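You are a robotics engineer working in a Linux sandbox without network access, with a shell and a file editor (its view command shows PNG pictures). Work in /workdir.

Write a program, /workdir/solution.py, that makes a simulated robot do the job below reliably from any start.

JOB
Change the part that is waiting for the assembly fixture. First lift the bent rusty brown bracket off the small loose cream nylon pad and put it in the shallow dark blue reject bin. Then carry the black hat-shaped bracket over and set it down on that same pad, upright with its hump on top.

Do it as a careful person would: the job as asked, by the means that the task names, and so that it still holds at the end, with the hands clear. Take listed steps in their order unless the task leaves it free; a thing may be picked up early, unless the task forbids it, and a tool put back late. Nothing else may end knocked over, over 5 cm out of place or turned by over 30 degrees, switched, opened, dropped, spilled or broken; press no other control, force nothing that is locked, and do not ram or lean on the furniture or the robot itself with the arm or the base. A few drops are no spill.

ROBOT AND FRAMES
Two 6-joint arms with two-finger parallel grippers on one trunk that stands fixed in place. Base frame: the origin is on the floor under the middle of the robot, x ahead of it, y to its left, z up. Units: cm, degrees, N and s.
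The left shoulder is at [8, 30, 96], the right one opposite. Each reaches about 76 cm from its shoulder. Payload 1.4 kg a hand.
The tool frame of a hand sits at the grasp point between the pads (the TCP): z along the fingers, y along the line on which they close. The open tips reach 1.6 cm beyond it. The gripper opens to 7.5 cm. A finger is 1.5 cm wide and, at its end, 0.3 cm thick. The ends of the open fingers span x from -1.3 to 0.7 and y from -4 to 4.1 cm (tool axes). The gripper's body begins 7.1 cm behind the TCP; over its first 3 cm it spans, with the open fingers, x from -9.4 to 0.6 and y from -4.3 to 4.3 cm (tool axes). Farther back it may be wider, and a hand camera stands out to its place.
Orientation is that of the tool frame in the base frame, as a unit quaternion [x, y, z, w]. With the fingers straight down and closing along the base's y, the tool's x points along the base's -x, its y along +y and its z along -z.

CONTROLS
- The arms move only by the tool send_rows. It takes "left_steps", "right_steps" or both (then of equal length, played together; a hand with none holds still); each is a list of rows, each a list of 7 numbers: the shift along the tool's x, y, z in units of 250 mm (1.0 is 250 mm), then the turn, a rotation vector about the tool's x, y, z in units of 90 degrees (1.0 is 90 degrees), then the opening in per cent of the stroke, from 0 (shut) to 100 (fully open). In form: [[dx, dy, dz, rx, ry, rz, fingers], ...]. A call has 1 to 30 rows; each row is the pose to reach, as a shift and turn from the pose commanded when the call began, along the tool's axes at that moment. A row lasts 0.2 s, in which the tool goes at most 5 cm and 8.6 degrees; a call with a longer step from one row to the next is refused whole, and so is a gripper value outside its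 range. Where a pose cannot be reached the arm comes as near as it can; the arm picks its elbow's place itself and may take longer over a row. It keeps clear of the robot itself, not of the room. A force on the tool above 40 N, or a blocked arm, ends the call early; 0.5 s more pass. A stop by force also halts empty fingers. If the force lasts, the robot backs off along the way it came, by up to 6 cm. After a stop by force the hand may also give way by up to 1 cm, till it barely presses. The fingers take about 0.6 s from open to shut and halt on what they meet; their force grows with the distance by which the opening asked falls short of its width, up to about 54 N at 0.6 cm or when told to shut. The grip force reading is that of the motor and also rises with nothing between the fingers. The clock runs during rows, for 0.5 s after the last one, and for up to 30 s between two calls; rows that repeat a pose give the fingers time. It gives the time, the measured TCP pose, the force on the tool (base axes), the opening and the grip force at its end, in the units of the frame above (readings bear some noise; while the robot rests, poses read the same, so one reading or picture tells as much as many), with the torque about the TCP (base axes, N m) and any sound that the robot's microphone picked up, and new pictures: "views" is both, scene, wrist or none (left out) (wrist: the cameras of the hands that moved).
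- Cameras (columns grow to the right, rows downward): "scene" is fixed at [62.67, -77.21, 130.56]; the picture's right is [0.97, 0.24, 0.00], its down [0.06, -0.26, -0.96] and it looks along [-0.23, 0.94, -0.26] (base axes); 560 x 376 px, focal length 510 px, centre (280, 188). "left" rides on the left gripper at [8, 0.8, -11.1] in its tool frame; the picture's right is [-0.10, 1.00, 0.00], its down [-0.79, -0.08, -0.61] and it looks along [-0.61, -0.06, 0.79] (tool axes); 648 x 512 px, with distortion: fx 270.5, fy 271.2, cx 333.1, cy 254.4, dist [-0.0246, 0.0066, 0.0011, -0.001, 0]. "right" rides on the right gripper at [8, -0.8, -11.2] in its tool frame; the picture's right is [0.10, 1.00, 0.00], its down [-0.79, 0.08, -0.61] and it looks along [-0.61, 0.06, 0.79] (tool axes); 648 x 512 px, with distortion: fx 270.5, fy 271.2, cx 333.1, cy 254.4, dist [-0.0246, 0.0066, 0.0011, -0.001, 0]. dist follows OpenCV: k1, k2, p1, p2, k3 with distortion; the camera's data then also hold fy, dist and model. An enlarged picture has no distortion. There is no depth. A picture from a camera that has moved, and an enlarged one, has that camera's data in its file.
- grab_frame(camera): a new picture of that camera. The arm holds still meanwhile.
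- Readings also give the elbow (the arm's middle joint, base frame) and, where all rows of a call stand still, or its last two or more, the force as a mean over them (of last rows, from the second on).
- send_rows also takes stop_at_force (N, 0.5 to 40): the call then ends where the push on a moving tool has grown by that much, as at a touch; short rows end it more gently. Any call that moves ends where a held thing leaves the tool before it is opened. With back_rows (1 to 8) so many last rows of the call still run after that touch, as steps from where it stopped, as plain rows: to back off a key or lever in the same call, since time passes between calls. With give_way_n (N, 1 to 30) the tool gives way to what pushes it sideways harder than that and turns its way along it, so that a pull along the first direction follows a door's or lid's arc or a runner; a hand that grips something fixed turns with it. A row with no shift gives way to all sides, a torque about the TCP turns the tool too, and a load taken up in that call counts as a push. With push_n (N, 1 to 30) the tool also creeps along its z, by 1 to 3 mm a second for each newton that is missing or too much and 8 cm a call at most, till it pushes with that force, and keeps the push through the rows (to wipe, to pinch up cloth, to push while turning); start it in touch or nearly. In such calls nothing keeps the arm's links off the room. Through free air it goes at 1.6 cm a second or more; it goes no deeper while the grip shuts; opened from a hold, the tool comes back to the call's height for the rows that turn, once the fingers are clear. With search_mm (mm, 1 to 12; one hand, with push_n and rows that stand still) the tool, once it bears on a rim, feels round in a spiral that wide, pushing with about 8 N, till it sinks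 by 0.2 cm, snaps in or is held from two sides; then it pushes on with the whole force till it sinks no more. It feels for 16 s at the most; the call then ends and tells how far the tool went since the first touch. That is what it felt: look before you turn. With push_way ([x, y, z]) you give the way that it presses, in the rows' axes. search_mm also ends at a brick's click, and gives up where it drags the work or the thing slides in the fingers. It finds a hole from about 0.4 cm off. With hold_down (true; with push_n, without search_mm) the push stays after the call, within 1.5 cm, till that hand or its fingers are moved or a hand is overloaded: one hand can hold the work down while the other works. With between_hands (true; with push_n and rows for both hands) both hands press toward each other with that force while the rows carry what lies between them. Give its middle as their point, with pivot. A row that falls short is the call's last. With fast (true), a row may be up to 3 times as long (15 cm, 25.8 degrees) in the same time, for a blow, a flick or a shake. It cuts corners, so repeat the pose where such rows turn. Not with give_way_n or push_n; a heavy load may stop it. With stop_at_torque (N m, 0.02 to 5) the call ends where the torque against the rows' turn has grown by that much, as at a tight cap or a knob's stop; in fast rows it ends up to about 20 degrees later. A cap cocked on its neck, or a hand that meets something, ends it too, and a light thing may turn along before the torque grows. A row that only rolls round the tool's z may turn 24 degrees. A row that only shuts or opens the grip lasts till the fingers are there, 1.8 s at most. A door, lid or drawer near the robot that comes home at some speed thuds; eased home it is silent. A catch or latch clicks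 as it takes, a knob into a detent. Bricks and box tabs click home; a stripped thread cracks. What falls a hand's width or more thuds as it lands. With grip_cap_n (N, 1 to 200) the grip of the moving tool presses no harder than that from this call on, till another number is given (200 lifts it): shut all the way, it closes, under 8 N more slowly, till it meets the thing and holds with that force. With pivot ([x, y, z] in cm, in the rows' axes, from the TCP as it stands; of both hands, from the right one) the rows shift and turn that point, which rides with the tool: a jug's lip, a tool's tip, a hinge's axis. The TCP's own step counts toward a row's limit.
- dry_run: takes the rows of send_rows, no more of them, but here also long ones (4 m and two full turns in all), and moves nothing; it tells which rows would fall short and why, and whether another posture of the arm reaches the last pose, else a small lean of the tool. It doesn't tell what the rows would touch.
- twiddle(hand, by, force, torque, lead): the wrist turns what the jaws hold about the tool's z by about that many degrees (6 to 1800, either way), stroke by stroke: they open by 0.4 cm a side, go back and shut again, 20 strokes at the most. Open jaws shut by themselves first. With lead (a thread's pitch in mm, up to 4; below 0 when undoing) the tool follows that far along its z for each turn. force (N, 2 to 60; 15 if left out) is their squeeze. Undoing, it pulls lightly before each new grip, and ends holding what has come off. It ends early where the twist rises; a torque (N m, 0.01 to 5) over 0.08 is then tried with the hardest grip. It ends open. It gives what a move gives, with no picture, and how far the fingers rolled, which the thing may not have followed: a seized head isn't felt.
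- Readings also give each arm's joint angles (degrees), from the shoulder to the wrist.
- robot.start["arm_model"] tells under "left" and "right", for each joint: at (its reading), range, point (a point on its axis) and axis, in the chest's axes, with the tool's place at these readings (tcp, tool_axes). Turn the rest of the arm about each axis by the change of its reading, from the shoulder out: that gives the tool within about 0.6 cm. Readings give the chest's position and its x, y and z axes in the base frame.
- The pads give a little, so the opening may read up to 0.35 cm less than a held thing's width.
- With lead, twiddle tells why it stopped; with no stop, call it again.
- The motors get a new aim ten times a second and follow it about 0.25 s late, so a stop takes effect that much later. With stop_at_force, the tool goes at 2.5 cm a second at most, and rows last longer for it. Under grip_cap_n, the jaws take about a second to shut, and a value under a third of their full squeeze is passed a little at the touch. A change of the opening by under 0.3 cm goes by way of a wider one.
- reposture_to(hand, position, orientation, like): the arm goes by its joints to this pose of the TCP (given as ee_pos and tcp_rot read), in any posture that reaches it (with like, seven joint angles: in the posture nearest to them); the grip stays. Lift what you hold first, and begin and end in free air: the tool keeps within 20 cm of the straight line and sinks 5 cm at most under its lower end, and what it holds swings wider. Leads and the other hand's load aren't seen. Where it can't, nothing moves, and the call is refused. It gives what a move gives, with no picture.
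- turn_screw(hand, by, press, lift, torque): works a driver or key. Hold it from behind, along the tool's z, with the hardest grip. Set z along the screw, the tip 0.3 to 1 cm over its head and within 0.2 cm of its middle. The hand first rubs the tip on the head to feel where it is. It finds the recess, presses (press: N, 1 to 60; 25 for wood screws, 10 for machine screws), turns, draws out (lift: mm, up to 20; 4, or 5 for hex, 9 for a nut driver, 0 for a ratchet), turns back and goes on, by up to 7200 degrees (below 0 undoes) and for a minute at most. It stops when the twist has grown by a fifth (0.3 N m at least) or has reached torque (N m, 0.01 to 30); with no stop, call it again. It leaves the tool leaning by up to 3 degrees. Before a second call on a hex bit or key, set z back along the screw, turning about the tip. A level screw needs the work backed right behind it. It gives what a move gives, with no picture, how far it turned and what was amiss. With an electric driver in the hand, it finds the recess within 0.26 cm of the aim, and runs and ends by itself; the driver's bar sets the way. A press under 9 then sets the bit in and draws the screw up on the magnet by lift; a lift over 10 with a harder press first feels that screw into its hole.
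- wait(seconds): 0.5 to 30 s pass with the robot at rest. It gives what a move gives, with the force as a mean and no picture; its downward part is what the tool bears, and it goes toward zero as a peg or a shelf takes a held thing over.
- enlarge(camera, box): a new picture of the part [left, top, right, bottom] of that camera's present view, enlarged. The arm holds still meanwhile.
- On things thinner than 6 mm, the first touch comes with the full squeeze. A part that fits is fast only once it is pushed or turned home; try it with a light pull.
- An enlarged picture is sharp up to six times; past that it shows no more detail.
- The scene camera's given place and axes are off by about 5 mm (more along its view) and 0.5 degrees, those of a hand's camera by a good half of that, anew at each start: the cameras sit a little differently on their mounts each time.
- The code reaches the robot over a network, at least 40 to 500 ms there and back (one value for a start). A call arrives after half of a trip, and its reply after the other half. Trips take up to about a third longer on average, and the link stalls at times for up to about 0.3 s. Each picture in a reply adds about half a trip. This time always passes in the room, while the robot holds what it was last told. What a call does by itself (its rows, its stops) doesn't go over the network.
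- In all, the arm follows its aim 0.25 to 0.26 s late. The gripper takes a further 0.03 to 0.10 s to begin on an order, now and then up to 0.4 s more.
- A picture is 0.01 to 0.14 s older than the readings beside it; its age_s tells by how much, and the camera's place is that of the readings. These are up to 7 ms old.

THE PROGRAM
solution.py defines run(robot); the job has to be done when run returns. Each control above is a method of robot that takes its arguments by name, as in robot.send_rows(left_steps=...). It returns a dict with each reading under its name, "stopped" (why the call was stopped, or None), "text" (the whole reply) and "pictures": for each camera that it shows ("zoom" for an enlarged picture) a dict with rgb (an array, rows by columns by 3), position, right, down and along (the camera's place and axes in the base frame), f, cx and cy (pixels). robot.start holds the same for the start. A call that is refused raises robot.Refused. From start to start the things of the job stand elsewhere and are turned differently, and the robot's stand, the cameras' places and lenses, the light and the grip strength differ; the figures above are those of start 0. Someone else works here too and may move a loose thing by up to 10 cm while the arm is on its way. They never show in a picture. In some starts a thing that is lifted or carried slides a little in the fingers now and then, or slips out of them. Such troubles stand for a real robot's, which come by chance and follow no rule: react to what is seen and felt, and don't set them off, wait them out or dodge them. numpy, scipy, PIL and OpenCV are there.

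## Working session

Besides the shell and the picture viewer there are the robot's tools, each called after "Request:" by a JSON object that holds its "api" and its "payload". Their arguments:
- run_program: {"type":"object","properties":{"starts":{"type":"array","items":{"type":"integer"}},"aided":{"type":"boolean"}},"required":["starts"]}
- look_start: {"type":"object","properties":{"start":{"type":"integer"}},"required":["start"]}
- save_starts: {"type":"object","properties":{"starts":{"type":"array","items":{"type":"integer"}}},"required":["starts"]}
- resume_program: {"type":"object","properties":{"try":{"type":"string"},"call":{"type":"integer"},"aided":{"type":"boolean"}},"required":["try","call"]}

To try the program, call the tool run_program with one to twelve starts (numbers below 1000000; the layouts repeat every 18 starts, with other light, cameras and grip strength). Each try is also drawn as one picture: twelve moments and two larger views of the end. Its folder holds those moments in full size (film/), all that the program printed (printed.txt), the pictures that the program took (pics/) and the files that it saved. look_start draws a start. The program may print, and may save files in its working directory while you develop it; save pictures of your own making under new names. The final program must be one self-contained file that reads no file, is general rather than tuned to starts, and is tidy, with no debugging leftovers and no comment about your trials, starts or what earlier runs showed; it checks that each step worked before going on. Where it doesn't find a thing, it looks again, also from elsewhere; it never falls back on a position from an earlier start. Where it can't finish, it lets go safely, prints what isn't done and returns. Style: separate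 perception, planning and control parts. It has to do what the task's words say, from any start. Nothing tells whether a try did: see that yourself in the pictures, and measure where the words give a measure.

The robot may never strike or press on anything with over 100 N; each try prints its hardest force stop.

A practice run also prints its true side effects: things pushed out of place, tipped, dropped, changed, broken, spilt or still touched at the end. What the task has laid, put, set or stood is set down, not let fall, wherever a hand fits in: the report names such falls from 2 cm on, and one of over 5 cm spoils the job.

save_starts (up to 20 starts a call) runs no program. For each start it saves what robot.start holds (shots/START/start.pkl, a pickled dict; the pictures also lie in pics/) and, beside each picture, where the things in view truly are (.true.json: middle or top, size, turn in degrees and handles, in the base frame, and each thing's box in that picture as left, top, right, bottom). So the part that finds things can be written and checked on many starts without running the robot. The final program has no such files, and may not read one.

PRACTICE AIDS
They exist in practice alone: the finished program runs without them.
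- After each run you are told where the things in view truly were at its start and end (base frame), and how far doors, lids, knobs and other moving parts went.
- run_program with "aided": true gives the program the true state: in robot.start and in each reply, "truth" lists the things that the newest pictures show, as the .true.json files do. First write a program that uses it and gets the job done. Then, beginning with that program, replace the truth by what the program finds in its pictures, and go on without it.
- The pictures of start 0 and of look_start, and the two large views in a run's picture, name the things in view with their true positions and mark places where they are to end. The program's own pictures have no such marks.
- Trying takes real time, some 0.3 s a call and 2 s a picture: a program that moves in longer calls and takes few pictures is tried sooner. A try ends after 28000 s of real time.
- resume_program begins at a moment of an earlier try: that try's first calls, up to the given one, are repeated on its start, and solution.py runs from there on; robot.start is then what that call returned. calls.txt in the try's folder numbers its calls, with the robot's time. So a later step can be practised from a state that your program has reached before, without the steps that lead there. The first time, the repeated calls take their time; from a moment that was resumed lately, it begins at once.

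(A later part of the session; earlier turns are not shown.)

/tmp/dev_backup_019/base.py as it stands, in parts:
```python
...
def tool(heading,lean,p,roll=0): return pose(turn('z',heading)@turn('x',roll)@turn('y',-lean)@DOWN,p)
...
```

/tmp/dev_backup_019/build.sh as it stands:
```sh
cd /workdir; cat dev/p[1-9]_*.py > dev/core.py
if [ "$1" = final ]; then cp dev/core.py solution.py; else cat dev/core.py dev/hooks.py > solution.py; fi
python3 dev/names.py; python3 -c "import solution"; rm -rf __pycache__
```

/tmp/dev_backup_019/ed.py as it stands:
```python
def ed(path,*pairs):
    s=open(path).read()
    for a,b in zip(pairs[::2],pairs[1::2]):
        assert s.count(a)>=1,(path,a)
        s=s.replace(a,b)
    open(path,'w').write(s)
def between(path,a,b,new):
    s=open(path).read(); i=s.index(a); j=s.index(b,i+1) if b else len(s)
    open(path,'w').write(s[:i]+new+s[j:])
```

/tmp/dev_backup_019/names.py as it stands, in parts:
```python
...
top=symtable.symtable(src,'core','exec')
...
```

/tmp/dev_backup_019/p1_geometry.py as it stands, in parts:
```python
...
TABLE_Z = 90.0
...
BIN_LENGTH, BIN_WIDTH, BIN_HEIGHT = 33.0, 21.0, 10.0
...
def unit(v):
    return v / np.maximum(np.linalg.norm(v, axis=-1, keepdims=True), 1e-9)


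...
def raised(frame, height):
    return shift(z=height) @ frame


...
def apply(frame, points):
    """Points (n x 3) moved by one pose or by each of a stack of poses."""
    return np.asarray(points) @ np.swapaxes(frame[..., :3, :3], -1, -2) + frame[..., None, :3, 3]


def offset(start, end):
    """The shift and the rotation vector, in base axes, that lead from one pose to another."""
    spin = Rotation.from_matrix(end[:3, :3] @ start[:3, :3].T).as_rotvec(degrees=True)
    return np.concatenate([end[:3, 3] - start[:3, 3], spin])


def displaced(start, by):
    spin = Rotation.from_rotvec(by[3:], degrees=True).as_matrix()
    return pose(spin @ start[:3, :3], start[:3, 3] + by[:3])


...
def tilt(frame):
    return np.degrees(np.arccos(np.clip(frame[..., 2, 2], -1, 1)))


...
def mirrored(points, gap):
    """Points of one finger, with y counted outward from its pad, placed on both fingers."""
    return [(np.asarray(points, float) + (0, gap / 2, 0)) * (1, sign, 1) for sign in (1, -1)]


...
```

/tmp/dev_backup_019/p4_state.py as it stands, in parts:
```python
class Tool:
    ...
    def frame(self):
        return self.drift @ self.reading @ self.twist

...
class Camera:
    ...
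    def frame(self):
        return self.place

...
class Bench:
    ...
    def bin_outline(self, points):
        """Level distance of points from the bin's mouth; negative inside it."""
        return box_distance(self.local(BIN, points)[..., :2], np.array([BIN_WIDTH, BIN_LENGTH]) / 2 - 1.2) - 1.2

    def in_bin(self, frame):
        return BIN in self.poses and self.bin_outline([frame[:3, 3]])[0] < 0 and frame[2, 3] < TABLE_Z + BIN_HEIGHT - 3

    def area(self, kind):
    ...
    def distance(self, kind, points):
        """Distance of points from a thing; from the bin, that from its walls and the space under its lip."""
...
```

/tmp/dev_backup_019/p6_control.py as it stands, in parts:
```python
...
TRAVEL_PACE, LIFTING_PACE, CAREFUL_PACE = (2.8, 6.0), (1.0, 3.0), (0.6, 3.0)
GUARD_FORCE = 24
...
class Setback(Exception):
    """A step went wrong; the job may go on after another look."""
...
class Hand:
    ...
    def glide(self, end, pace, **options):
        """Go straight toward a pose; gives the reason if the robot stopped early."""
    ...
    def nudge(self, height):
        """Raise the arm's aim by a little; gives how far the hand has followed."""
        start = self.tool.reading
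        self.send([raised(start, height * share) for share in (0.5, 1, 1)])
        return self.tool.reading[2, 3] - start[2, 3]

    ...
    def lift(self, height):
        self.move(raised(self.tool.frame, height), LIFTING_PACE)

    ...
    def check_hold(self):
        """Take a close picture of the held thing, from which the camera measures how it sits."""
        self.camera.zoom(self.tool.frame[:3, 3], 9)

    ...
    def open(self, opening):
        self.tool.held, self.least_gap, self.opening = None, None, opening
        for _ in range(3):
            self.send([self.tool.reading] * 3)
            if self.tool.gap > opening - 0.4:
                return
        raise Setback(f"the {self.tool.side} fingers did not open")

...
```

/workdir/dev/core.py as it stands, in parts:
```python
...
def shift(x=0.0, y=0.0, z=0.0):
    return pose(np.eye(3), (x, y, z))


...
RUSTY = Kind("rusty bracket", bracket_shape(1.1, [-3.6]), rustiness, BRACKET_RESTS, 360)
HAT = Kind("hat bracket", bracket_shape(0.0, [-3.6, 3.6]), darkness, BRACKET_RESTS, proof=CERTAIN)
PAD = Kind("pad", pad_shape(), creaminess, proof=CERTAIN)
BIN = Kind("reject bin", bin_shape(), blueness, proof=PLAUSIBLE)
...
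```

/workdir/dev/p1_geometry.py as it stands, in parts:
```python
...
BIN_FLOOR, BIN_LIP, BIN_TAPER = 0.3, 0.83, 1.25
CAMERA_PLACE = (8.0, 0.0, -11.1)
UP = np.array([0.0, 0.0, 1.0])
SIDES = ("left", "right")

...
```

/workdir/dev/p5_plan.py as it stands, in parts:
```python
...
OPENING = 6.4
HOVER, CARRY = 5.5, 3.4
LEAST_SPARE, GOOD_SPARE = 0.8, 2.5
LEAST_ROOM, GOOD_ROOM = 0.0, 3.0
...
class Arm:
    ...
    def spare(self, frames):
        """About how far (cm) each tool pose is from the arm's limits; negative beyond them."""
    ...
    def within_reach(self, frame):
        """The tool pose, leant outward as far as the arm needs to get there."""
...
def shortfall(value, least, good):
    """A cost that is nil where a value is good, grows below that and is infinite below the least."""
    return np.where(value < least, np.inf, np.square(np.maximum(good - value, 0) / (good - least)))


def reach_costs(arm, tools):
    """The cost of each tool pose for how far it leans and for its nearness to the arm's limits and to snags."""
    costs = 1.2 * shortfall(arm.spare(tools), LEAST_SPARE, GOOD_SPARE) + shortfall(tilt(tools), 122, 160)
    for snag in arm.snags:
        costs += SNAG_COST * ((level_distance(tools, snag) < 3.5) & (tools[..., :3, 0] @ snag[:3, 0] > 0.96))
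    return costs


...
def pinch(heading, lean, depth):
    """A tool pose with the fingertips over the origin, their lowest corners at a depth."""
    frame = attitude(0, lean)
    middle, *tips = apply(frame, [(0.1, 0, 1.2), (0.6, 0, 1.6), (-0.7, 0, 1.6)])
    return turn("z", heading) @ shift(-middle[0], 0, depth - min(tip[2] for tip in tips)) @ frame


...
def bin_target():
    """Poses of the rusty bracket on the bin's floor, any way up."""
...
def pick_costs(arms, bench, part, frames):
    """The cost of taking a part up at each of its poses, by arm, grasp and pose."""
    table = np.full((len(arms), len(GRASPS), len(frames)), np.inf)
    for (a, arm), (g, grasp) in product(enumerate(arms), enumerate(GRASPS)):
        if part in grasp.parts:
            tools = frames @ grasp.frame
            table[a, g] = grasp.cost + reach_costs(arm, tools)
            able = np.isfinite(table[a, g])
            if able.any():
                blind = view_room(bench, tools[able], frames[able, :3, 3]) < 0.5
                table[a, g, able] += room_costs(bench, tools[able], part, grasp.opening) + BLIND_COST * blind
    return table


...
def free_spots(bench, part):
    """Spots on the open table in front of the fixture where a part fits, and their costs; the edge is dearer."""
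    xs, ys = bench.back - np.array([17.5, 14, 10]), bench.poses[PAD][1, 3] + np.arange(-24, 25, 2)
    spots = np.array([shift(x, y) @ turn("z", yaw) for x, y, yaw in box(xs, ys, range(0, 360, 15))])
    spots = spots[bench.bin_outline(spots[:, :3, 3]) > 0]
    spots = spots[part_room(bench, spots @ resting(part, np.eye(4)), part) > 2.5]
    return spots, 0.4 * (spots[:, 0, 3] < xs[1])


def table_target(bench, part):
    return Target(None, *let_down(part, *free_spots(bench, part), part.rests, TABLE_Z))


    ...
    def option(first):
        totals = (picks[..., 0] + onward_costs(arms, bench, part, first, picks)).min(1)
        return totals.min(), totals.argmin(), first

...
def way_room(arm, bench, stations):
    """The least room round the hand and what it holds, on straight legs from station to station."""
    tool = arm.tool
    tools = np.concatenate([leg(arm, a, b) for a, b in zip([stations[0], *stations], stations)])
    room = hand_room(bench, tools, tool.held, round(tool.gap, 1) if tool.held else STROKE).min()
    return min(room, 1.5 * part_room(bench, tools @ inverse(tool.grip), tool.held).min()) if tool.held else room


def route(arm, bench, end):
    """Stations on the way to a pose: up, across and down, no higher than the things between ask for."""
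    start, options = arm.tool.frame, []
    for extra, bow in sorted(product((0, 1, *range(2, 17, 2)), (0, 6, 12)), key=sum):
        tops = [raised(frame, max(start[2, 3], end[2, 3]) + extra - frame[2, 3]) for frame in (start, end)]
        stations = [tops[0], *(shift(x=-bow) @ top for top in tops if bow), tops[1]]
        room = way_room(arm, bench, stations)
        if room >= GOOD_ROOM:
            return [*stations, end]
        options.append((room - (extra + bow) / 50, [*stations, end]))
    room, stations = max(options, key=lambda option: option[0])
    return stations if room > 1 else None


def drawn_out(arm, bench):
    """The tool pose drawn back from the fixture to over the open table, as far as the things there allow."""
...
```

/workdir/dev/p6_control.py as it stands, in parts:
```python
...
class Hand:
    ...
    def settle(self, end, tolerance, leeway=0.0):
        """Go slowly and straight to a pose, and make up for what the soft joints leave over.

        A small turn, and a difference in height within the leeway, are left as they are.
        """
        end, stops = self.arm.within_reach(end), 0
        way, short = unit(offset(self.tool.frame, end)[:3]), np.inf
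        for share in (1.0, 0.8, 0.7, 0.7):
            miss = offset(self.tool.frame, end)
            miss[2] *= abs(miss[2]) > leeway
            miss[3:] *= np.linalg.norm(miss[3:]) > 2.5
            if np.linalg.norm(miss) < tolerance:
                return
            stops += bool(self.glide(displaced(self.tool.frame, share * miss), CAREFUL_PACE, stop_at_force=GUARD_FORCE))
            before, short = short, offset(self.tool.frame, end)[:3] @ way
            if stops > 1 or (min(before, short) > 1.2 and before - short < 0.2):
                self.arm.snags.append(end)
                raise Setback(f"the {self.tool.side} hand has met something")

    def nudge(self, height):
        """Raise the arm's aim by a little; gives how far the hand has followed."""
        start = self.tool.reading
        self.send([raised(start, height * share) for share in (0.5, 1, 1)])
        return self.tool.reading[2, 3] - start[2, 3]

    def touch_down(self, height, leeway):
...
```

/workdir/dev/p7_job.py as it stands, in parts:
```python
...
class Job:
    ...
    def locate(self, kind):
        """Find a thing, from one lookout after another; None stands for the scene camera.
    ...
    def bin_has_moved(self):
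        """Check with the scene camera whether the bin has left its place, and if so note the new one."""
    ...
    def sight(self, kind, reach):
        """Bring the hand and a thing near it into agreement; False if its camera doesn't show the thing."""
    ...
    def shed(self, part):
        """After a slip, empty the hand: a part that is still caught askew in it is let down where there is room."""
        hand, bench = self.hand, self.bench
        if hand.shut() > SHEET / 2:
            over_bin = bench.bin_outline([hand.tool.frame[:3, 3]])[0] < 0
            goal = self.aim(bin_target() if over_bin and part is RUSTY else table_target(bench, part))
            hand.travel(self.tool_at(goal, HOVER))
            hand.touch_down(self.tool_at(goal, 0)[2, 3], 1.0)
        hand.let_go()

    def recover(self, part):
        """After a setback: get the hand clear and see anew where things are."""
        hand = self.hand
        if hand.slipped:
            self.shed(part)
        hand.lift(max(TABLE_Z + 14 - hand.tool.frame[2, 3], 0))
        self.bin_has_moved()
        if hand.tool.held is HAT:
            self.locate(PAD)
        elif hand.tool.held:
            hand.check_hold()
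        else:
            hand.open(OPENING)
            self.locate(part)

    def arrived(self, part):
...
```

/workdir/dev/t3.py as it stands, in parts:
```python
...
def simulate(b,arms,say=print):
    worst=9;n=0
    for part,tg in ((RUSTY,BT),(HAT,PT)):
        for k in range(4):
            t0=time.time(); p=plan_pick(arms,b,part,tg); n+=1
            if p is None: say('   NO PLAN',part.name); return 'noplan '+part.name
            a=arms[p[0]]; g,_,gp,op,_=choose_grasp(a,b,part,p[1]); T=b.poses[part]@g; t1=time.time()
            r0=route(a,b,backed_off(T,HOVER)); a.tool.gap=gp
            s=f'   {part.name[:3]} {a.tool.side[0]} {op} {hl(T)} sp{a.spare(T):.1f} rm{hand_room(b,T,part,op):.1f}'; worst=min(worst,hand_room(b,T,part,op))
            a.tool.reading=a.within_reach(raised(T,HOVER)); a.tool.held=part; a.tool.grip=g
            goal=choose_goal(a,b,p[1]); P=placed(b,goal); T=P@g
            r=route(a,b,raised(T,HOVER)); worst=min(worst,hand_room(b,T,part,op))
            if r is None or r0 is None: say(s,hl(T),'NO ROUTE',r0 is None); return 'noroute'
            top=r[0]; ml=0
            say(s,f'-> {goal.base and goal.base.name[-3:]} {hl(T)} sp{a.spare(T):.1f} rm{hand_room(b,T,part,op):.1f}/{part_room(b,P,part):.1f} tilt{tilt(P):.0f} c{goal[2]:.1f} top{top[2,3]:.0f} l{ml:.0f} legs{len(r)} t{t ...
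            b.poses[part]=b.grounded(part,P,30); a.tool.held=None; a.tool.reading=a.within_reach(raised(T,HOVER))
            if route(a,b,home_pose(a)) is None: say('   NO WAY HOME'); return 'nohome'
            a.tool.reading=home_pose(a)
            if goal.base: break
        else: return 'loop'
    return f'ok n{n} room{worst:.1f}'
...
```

View /workdir/dev/t.png

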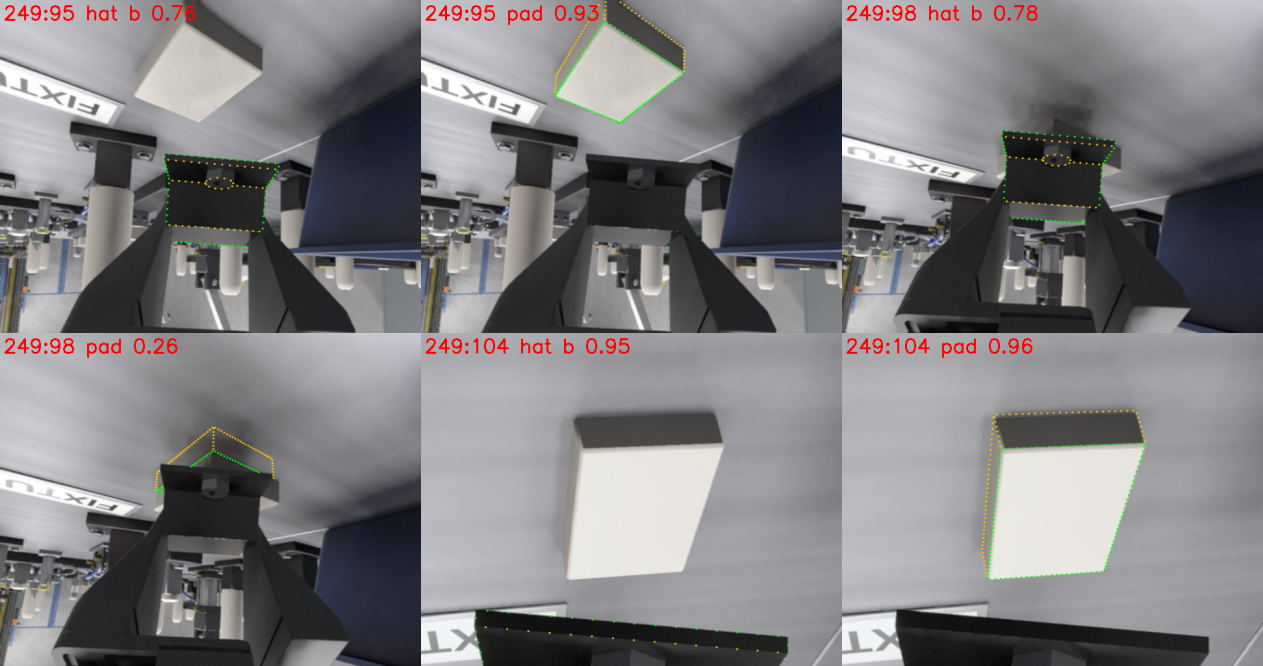

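```bash
cd /workdir && python3 - <<'E'
import sys; sys.path.insert(0,'dev')
from ed import *
ed('dev/p5_plan.py',
'''    costs = 1.2 * shortfall(arm.spare(tools), LEAST_SPARE, GOOD_SPARE) + shortfall(tilt(tools), 122, 160)
''','''    costs = 5 * shortfall(arm.spare(tools), -0.5, GOOD_SPARE) + shortfall(tilt(tools), 122, 160)
''',
'''            able = np.isfinite(table[a, g])
            if able.any():
''','''            tips = np.concatenate(mirrored(FINGER_TIP, grasp.gap))
            table[a, g, bench.distance(PAD, apply(tools, tips)).min(-1) < 0.1] = np.inf
            able = np.isfinite(table[a, g])
            if able.any():
''',
'''apply(frame, [(0.1, 0, 1.2), (0.6, 0, 1.6), (-0.7, 0, 1.6)])''','''apply(frame, [(0.1, 0, 1.2), *FINGER_TIP])''',
'''    return spots, 0.4 * (spots[:, 0, 3] < xs[1])
''','''    return spots, np.interp(spots[:, 0, 3], xs, (2.5, 0.9, 0))
''',
'''    """Stations on the way to a pose: up, across and down, no higher than the things between ask for."""
    start, options = arm.tool.frame, []
''','''    """Stations on the way to a pose: up, across and down, no higher than the things between ask for.

    A held part, which may fall, is not raised to win more room than there is at the ends of the way.
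    """
    start, options, enough = arm.tool.frame, [], GOOD_ROOM
    if arm.tool.held:
        enough = np.clip(min(way_room(arm, bench, [frame]) for frame in (start, end)) - 0.4, 0.7, GOOD_ROOM - 0.5)
''','''        if room >= GOOD_ROOM:
            return [*stations, end]''','''        if room >= enough:
            return [*stations, end]''')
ed('dev/p1_geometry.py','''CAMERA_PLACE = (8.0, 0.0, -11.1)
''','''CAMERA_PLACE = (8.0, 0.0, -11.1)
FINGER_TIP = ((0.6, 0.0, 1.6), (-0.7, 0.0, 1.6))
''')
between('dev/p6_control.py','''        end, stops = self.arm.within_reach(end), 0''','''    def nudge(''','''        end, stops = self.arm.within_reach(end), 0

        def remainder():
            miss = offset(self.tool.frame, end)
            miss[2] *= abs(miss[2]) > leeway
            miss[3:] *= np.linalg.norm(miss[3:]) > 2.5
            return miss

        way, short = unit(remainder()[:3]), np.inf
        for share in (1.0, 0.8, 0.7, 0.7):
            if np.linalg.norm(remainder()) < tolerance:
                return
            aim = displaced(self.tool.frame, share * remainder())
            stops += bool(self.glide(aim, CAREFUL_PACE, stop_at_force=GUARD_FORCE))
            before, short = short, remainder()[:3] @ way
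            if stops > 1 or (min(before, short) > 1.2 and before - short < 0.2):
                self.arm.snags.append(end)
                raise Setback(f"the {self.tool.side} hand has met something")

''')
ed('dev/p7_job.py','''        hand.lift(max(TABLE_Z + 14 - hand.tool.frame[2, 3], 0))
        self.bin_has_moved()
        if hand.tool.held is HAT:
            self.locate(PAD)
        elif hand.tool.held:
            hand.check_hold()
        else:
            hand.open(OPENING)
            self.locate(part)
''','''        height = 9 if hand.tool.held and not self.bench.over_bin(hand.tool.frame) else 14
        hand.lift(max(TABLE_Z + height - hand.tool.frame[2, 3], 0))
        self.bin_has_moved()
        if not hand.tool.held:
            hand.open(OPENING)
            self.locate(part)
        elif part is RUSTY:
            hand.check_hold()
        elif not self.sight(PAD, 3.5):
            self.locate(PAD)
''','''            over_bin = bench.bin_outline([hand.tool.frame[:3, 3]])[0] < 0
            goal = self.aim(bin_target() if over_bin and part is RUSTY else table_target(bench, part))
''','''            into_bin = part is RUSTY and bench.over_bin(hand.tool.frame)
            goal = self.aim(bin_target() if into_bin else table_target(bench, part))
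''')
ed('dev/p4_state.py','''    def in_bin(self, frame):
        return BIN in self.poses and self.bin_outline([frame[:3, 3]])[0] < 0 and frame[2, 3] < TABLE_Z + BIN_HEIGHT - 3
''','''    def over_bin(self, frame):
        return BIN in self.poses and self.bin_outline([frame[:3, 3]])[0] < 0

    def in_bin(self, frame):
        return self.over_bin(frame) and frame[2, 3] < TABLE_Z + BIN_HEIGHT - 3
''')
ed('dev/t3.py','a.within_reach(raised(T,HOVER)); a.tool.held=part','a.within_reach(raised(T,CARRY)); a.tool.held=part','r=route(a,b,raised(T,HOVER))','r=route(a,b,raised(T,12.5 if goal.base is BIN else CARRY))')
E
sh dev/build.sh; python3 dev/t3.py 2>&1 | cut -c1-170
```

```text
35932 198
0
   rus l 6.2 [58. 15. 93.] h-0 r-11 l28 sp3.8 rm3.3 -> None [51.  8. 93.] h15 r0 l28 sp5.1 rm4.1/2.7 tilt0 c3.1 top97 l0 legs3 t7.1/0.1
   rus l 6.4 [51.  9. 92.] h-75 r0 l24 sp3.3 rm3.1 -> bin [50. 54. 92.] h65 r0 l24 sp4.0 rm3.1/5.7 tilt0 c1.4 top105 l0 legs3 t1.7/0.1
   hat l 6.2 [54. -9. 92.] h-26 r0 l44 sp2.1 rm3.1 -> pad [57. 15. 94.] h-46 r0 l44 sp7.6 rm2.7/0.1 tilt0 c1.8 top101 l0 legs3 t2.6/0.1
1
   rus l 6.2 [58. 13. 93.] h-0 r-11 l28 sp3.4 rm2.9 -> None [47.  7. 93.] h-0 r0 l28 sp8.4 rm5.7/4.3 tilt0 c3.8 top97 l0 legs3 t6.2/0.1
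   rus l 6.4 [47.  7. 92.] h-90 r0 l20 sp3.9 rm3.1 -> bin [50. 46. 92.] h72 r0 l20 sp4.2 rm3.5/5.8 tilt0 c1.4 top105 l0 legs3 t2.0/0.1
   hat l 6.4 [57.  2. 92.] h-10 r0 l40 sp3.5 rm3.7 -> pad [57. 13. 93.] h-24 r0 l40 sp7.5 rm2.7/0.1 tilt0 c1.5 top97 l0 legs3 t0.1/0.0
2
   rus r 6.2 [ 62. -13.  93.] h-0 r-11 l44 sp3.3 rm2.6 -> None [ 52. -36.  93.] h-0 r0 l32 sp11.1 rm6.7/7.0 tilt12 c8.6 top97 l0 legs3 t5.4/0.0
   rus r 6.4 [ 52. -35.  92.] h90 r0 l-0 sp2.1 rm4.2 -> bin [52. 16. 94.] h-65 r36 l-19 sp1.5 rm2.4/3.4 tilt40 c5.1 top107 l0 legs3 t7.3/0.1
   hat r 6.4 [ 50. -20.  92.] h58 r0 l40 sp7.4 rm3.7 -> pad [ 62. -14.  93.] h36 r0 l40 sp2.6 rm2.8/0.1 tilt0 c1.4 top97 l0 legs3 t0.1/0.0
3
   rus r 6.2 [ 67. -17.  93.] h-0 r-11 l48 sp2.0 rm2.5 -> None [ 53. -12.  93.] h75 r0 l36 sp4.4 rm5.1/4.8 tilt12 c11.5 top96 l0 legs3 t3.0/0.0
   rus l 6.4 [ 53. -11.  92.] h-15 r0 l48 sp2.4 rm1.4 -> bin [61.  9. 93.] h-81 r12 l48 sp3.0 rm1.9/4.3 tilt12 c3.4 top105 l0 legs3 t3.6/0.1
   hat r 6.2 [ 57. -24.  92.] h1 r0 l48 sp11.3 rm2.1 -> pad [ 67. -18.  94.] h34 r0 l48 sp1.7 rm3.5/0.1 tilt0 c3.1 top97 l0 legs3 t1.3/0.0
4
   rus r 6.2 [57. -5. 93.] h-0 r-11 l44 sp3.3 rm2.8 -> None [ 51. -12.  93.] h45 r0 l32 sp8.7 rm4.2/3.3 tilt12 c4.2 top97 l0 legs3 t5.1/0.0
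   rus l 6.4 [ 51. -11.  92.] h-45 r0 l40 sp2.3 rm3.7 -> bin [49. 20. 92.] h-85 r0 l40 sp3.9 rm3.5/4.4 tilt0 c1.7 top105 l0 legs3 t1.3/0.0
   hat r 6.4 [ 51. -32.  92.] h-68 r0 l40 sp4.8 rm3.7 -> pad [57. -6. 93.] h32 r0 l40 sp4.9 rm3.0/0.1 tilt0 c1.7 top101 l0 legs3 t0.2/0.0
5
   rus r 7.5 [53. -8. 93.] h0 r8 l24 sp4.4 rm2.6 -> None [ 46. -33.  93.] h-0 r9 l24 sp11.4 rm4.1/5.7 tilt10 c6.8 top97 l0 legs5 t4.0/0.1
   rus r 6.4 [ 46. -31.  92.] h-90 r0 l32 sp2.1 rm3.6 -> bin [49. 21. 94.] h79 r-24 l51 sp2.5 rm2.4/4.2 tilt30 c4.6 top107 l0 legs3 t6.7/0.1
   hat r 6.4 [ 42. -17.  92.] h84 r0 l40 sp4.7 rm3.7 -> pad [52. -8. 93.] h32 r0 l40 sp9.8 rm3.0/0.1 tilt0 c1.7 top97 l0 legs3 t0.3/0.0
6
   rus r 6.2 [52. -6. 93.] h-0 r-11 l32 sp2.7 rm4.1 -> None [ 45. -12.  93.] h15 r0 l32 sp10.9 rm4.8/2.7 tilt0 c3.7 top97 l0 legs3 t8.5/0.0
   rus l 6.4 [ 46. -12.  92.] h-75 r0 l40 sp3.3 rm3.7 -> bin [43. 23. 92.] h-85 r0 l40 sp3.5 rm3.5/4.4 tilt0 c1.1 top105 l0 legs3 t2.7/0.1
   hat r 6.4 [ 41. -25.  92.] h-55 r0 l40 sp4.7 rm3.7 -> pad [52. -6. 93.] h-32 r0 l40 sp2.8 rm3.0/0.1 tilt0 c1.4 top97 l0 legs3 t0.2/0.0
7
   rus r 7.5 [ 57. -11.  93.] h0 r8 l40 sp7.5 rm1.7 -> None [ 47. -17.  93.] h13 r9 l28 sp11.3 rm6.9/6.6 tilt16 c6.3 top96 l0 legs3 t7.6/0.0
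   rus l 6.4 [ 47. -15.  92.] h-74 r0 l44 sp2.2 rm2.7 -> bin [55. 13. 93.] h-60 r12 l44 sp7.7 rm2.3/5.4 tilt12 c1.8 top105 l0 legs3 t2.8/0.1
   hat r 6.4 [ 50. -32.  92.] h23 r0 l40 sp9.4 rm3.7 -> pad [ 57. -10.  93.] h36 r0 l40 sp6.1 rm2.5/0.1 tilt0 c1.4 top101 l0 legs3 t0.2/0.0
8
   rus r 7.5 [57. -1. 93.] h-0 r8 l36 sp2.1 rm1.1 -> None [52. -8. 93.] h60 r9 l36 sp5.2 rm2.4/3.2 tilt10 c5.1 top96 l0 legs3 t5.1/0.0
   rus l 6.4 [50. -6. 92.] h-30 r0 l36 sp3.2 rm2.7 -> bin [50. 26. 92.] h71 r0 l36 sp3.6 rm3.5/4.4 tilt0 c1.6 top105 l0 legs3 t1.5/0.1
   hat r 6.4 [ 50. -17.  92.] h-55 r0 l40 sp4.1 rm3.7 -> pad [58. -1. 93.] h44 r0 l40 sp2.5 rm2.4/0.1 tilt0 c2.2 top97 l0 legs3 t0.2/0.0
9
   rus r 6.2 [62. -4. 93.] h-0 r-11 l48 sp0.9 rm2.5 -> None [52.  3. 93.] h60 r0 l36 sp3.0 rm5.7/5.4 tilt12 c4.7 top96 l0 legs3 t5.9/0.1
   rus l 6.4 [52.  4. 92.] h-30 r0 l24 sp2.5 rm4.2 -> bin [50. 31. 92.] h-71 r0 l24 sp4.3 rm3.3/5.4 tilt0 c1.4 top105 l0 legs3 t0.9/0.0
   hat r 6.4 [ 64. -28.  92.] h-0 r0 l44 sp6.2 rm2.6 -> pad [62. -5. 93.] h28 r0 l44 sp2.2 rm4.0/0.1 tilt0 c1.7 top97 l0 legs5 t0.2/0.1
10
   rus l 7.5 [53.  8. 93.] h0 r8 l28 sp3.0 rm2.7 -> None [42.  8. 93.] h-0 r9 l28 sp8.6 rm2.9/3.3 tilt10 c5.0 top96 l0 legs3 t3.5/0.0
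   rus l 6.4 [42.  9. 92.] h-90 r0 l-0 sp3.7 rm2.6 -> bin [47. 33. 92.] h-97 r0 l-0 sp2.3 rm3.2/5.7 tilt0 c0.8 top105 l0 legs3 t1.5/0.0
   hat l 6.4 [41. -3. 92.] h-79 r0 l40 sp8.4 rm3.7 -> pad [52.  9. 93.] h32 r0 l40 sp4.5 rm3.0/0.1 tilt0 c1.7 top97 l0 legs3 t0.2/0.0
11
   rus l 6.2 [57.  1. 93.] h-0 r-11 l36 sp1.9 rm4.2 -> None [46. -2. 93.] h15 r0 l36 sp3.9 rm3.6/2.8 tilt0 c4.1 top97 l0 legs3 t3.7/0.0
   rus l 6.4 [47. -2. 92.] h-75 r0 l24 sp2.3 rm3.3 -> bin [47. 29. 92.] h-69 r0 l24 sp4.8 rm3.3/5.4 tilt0 c0.8 top105 l0 legs3 t1.3/0.0
   hat r 6.4 [ 48. -13.  92.] h-62 r0 l40 sp2.4 rm3.7 -> pad [57. -0. 93.] h32 r0 l40 sp2.6 rm3.0/0.1 tilt0 c1.7 top97 l0 legs3 t0.2/0.0
12
   rus r 6.2 [ 53. -21.  93.] h-0 r-11 l28 sp7.4 rm3.3 -> None [ 46. -31.  93.] h-0 r0 l28 sp11.6 rm5.3/3.7 tilt0 c3.8 top97 l0 legs3 t4.2/0.0
   rus r 6.4 [ 46. -31.  92.] h-90 r0 l24 sp2.5 rm4.2 -> bin [49. 10. 93.] h98 r-24 l24 sp2.3 rm2.7/3.6 tilt24 c2.3 top106 l0 legs3 t2.1/0.1
   hat r 6.4 [ 42. -43.  92.] h-27 r0 l36 sp11.2 rm3.8 -> pad [ 52. -21.  93.] h-24 r0 l36 sp8.4 rm2.8/0.1 tilt0 c1.1 top97 l0 legs3 t0.2/0.0
13
   rus r 7.5 [62. -9. 93.] h0 r8 l40 sp2.6 rm2.4 -> None [53.  1. 93.] h60 r9 l40 sp3.3 rm3.9/4.0 tilt10 c5.8 top96 l0 legs3 t3.3/0.0
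   rus l 6.4 [52.  2. 92.] h-30 r0 l24 sp1.8 rm2.5 -> bin [54. 26. 92.] h-56 r0 l24 sp4.4 rm3.3/5.4 tilt0 c1.2 top105 l0 legs3 t0.7/0.0
   hat r 6.2 [ 52. -10.  92.] h37 r0 l44 sp10.6 rm3.1 -> pad [62. -8. 94.] h42 r0 l44 sp2.3 rm3.1/0.1 tilt0 c1.6 top97 l0 legs3 t2.0/0.0
14
   rus l 6.2 [53.  5. 93.] h-0 r-11 l28 sp4.9 rm3.3 -> None [46. -1. 93.] h15 r0 l28 sp3.0 rm3.6/2.6 tilt0 c3.1 top97 l0 legs3 t6.1/0.0
   rus l 6.4 [46. -1. 92.] h-75 r0 l24 sp3.4 rm3.1 -> bin [47. 39. 92.] h-79 r0 l24 sp2.3 rm2.7/5.7 tilt0 c0.8 top105 l0 legs3 t1.3/0.0
   hat l 6.4 [ 42. -11.  92.] h-3 r0 l36 sp2.7 rm3.8 -> pad [52.  5. 93.] h-24 r0 l36 sp7.0 rm2.8/0.1 tilt0 c1.4 top97 l0 legs3 t0.2/0.0
15
   rus r 7.5 [57.  1. 93.] h-0 r8 l44 sp4.1 rm3.0 -> None [52. -6. 93.] h58 r9 l32 sp3.3 rm2.5/3.4 tilt16 c4.9 top96 l0 legs3 t4.4/0.0
   rus l 6.4 [51. -4. 92.] h-29 r0 l32 sp2.6 rm3.8 -> bin [48. 23. 92.] h-63 r0 l32 sp6.3 rm3.2/4.4 tilt0 c1.4 top105 l0 legs3 t0.9/0.0
   hat r 6.4 [ 53. -26.  92.] h83 r0 l44 sp3.1 rm2.2 -> pad [57.  1. 93.] h36 r0 l44 sp3.7 rm3.4/0.1 tilt0 c1.8 top97 l0 legs5 t0.1/0.1
16
   rus r 6.2 [52. -7. 93.] h-0 r-11 l32 sp3.3 rm4.1 -> None [ 45. -14.  93.] h15 r0 l32 sp11.1 rm4.1/2.7 tilt0 c3.7 top97 l0 legs3 t5.5/0.0
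   rus l 6.4 [ 46. -13.  92.] h-75 r0 l40 sp2.6 rm3.6 -> bin [45. 21. 92.] h-82 r0 l40 sp4.2 rm3.0/5.7 tilt0 c1.1 top105 l0 legs3 t1.7/0.0
   hat r 6.4 [ 36. -20.  92.] h-14 r0 l36 sp8.3 rm3.8 -> pad [52. -7. 93.] h-24 r0 l36 sp3.9 rm2.8/0.1 tilt0 c1.3 top97 l0 legs3 t0.2/0.0
17
   rus r 6.2 [ 67. -16.  93.] h-0 r-11 l48 sp1.8 rm2.5 -> None [ 53. -11.  93.] h75 r0 l36 sp4.3 rm5.7/6.5 tilt12 c8.4 top96 l0 legs3 t2.8/0.1
   rus l 6.4 [ 53. -11.  92.] h-15 r0 l44 sp1.0 rm2.7 -> bin [58. 12. 92.] h-74 r0 l44 sp2.1 rm3.0/4.4 tilt0 c1.9 top105 l0 legs3 t3.6/0.0
   hat r 6.4 [ 60. -30.  92.] h-67 r0 l44 sp1.2 rm2.6 -> pad [ 67. -17.  93.] h20 r0 l44 sp1.2 rm4.0/0.1 tilt0 c3.2 top97 l0 legs3 t1.1/0.0
```

```bash
cd /workdir && python3 - <<'E'
import sys; sys.path.insert(0,'dev')
from ed import *
between('dev/p5_plan.py','def route(','def drawn_out(','''def route(arm, bench, end):
    """Stations on the way to a pose: up, across (in a bow toward the robot if need be) and down.

    A held part may fall, so it keeps low and over the table, and makes do with the room that there is at the ends.
    """
    start, options = arm.tool.frame, []
    enough, climbing_cost, front = GOOD_ROOM, 1, -np.inf
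    if arm.tool.held:
        enough = np.clip(min(way_room(arm, bench, [frame]) for frame in (start, end)) - 0.4, 0.7, GOOD_ROOM - 0.5)
        climbing_cost, front = 4, bench.back - bench.DEPTH + 6
    detours = product((0, 1, *range(2, 17, 2)), (0, 6, 12))
    for extra, bow in sorted(detours, key=lambda detour: climbing_cost * detour[0] + detour[1]):
        tops = [raised(frame, max(start[2, 3], end[2, 3]) + extra - frame[2, 3]) for frame in (start, end)]
        stations = [tops[0], *(shift(x=-np.clip(top[0, 3] - front, 0, bow)) @ top for top in tops if bow), tops[1]]
        room = way_room(arm, bench, stations)
        if room >= enough:
            return [*stations, end]
        options.append((room - (extra + bow) / 50, [*stations, end]))
    room, stations = max(options, key=lambda option: option[0])
    return stations if room > 1 else None


''')
E
sh dev/build.sh; python3 dev/t3.py 0 4 7 9 15 2>&1 | grep -v "^[0-9]" | sed -e 's/ sp[0-9.-]* rm[0-9./-]*//g' | cut -c1-150
```

```text
   rus l 6.2 [58. 15. 93.] h-0 r-11 l28 -> None [51.  8. 93.] h15 r0 l28 tilt0 c3.1 top97 l0 legs3 t5.0/0.0
   rus l 6.4 [51.  9. 92.] h-75 r0 l24 -> bin [50. 54. 92.] h65 r0 l24 tilt0 c1.4 top105 l0 legs3 t1.1/0.1
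   hat l 6.2 [54. -9. 92.] h-26 r0 l44 -> pad [57. 15. 94.] h-46 r0 l44 tilt0 c1.8 top97 l0 legs5 t2.5/0.1
   rus r 6.2 [57. -5. 93.] h-0 r-11 l44 -> None [ 51. -12.  93.] h45 r0 l32 tilt12 c4.2 top97 l0 legs3 t4.7/0.0
   rus l 6.4 [ 51. -11.  92.] h-45 r0 l40 -> bin [49. 20. 92.] h-85 r0 l40 tilt0 c1.7 top105 l0 legs3 t1.1/0.0
   hat r 6.4 [ 51. -32.  92.] h-68 r0 l40 -> pad [57. -6. 93.] h32 r0 l40 tilt0 c1.7 top97 l0 legs5 t0.1/0.0
   rus r 7.5 [ 57. -11.  93.] h0 r8 l40 -> None [ 47. -17.  93.] h13 r9 l28 tilt16 c6.3 top96 l0 legs3 t5.3/0.0
   rus l 6.4 [ 47. -15.  92.] h-74 r0 l44 -> bin [55. 13. 93.] h-60 r12 l44 tilt12 c1.8 top105 l0 legs3 t1.9/0.0
   hat r 6.4 [ 50. -32.  92.] h23 r0 l40 -> pad [ 57. -10.  93.] h36 r0 l40 tilt0 c1.4 top101 l0 legs3 t0.2/0.1
   rus r 6.2 [62. -4. 93.] h-0 r-11 l48 -> None [52.  3. 93.] h60 r0 l36 tilt12 c4.7 top96 l0 legs3 t4.3/0.0
   rus l 6.4 [52.  4. 92.] h-30 r0 l24 -> bin [50. 31. 92.] h-71 r0 l24 tilt0 c1.4 top105 l0 legs3 t0.7/0.1
   hat r 6.4 [ 64. -28.  92.] h-0 r0 l44 -> pad [62. -5. 93.] h28 r0 l44 tilt0 c1.7 top97 l0 legs5 t0.1/0.1
   rus r 7.5 [57.  1. 93.] h-0 r8 l44 -> None [52. -6. 93.] h58 r9 l32 tilt16 c4.9 top96 l0 legs3 t4.7/0.0
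   rus l 6.4 [51. -4. 92.] h-29 r0 l32 -> bin [48. 23. 92.] h-63 r0 l32 tilt0 c1.4 top105 l0 legs3 t1.1/0.1
   hat r 6.4 [ 53. -26.  92.] h83 r0 l44 -> pad [57.  1. 93.] h36 r0 l44 tilt0 c1.8 top97 l0 legs5 t0.1/0.0
```

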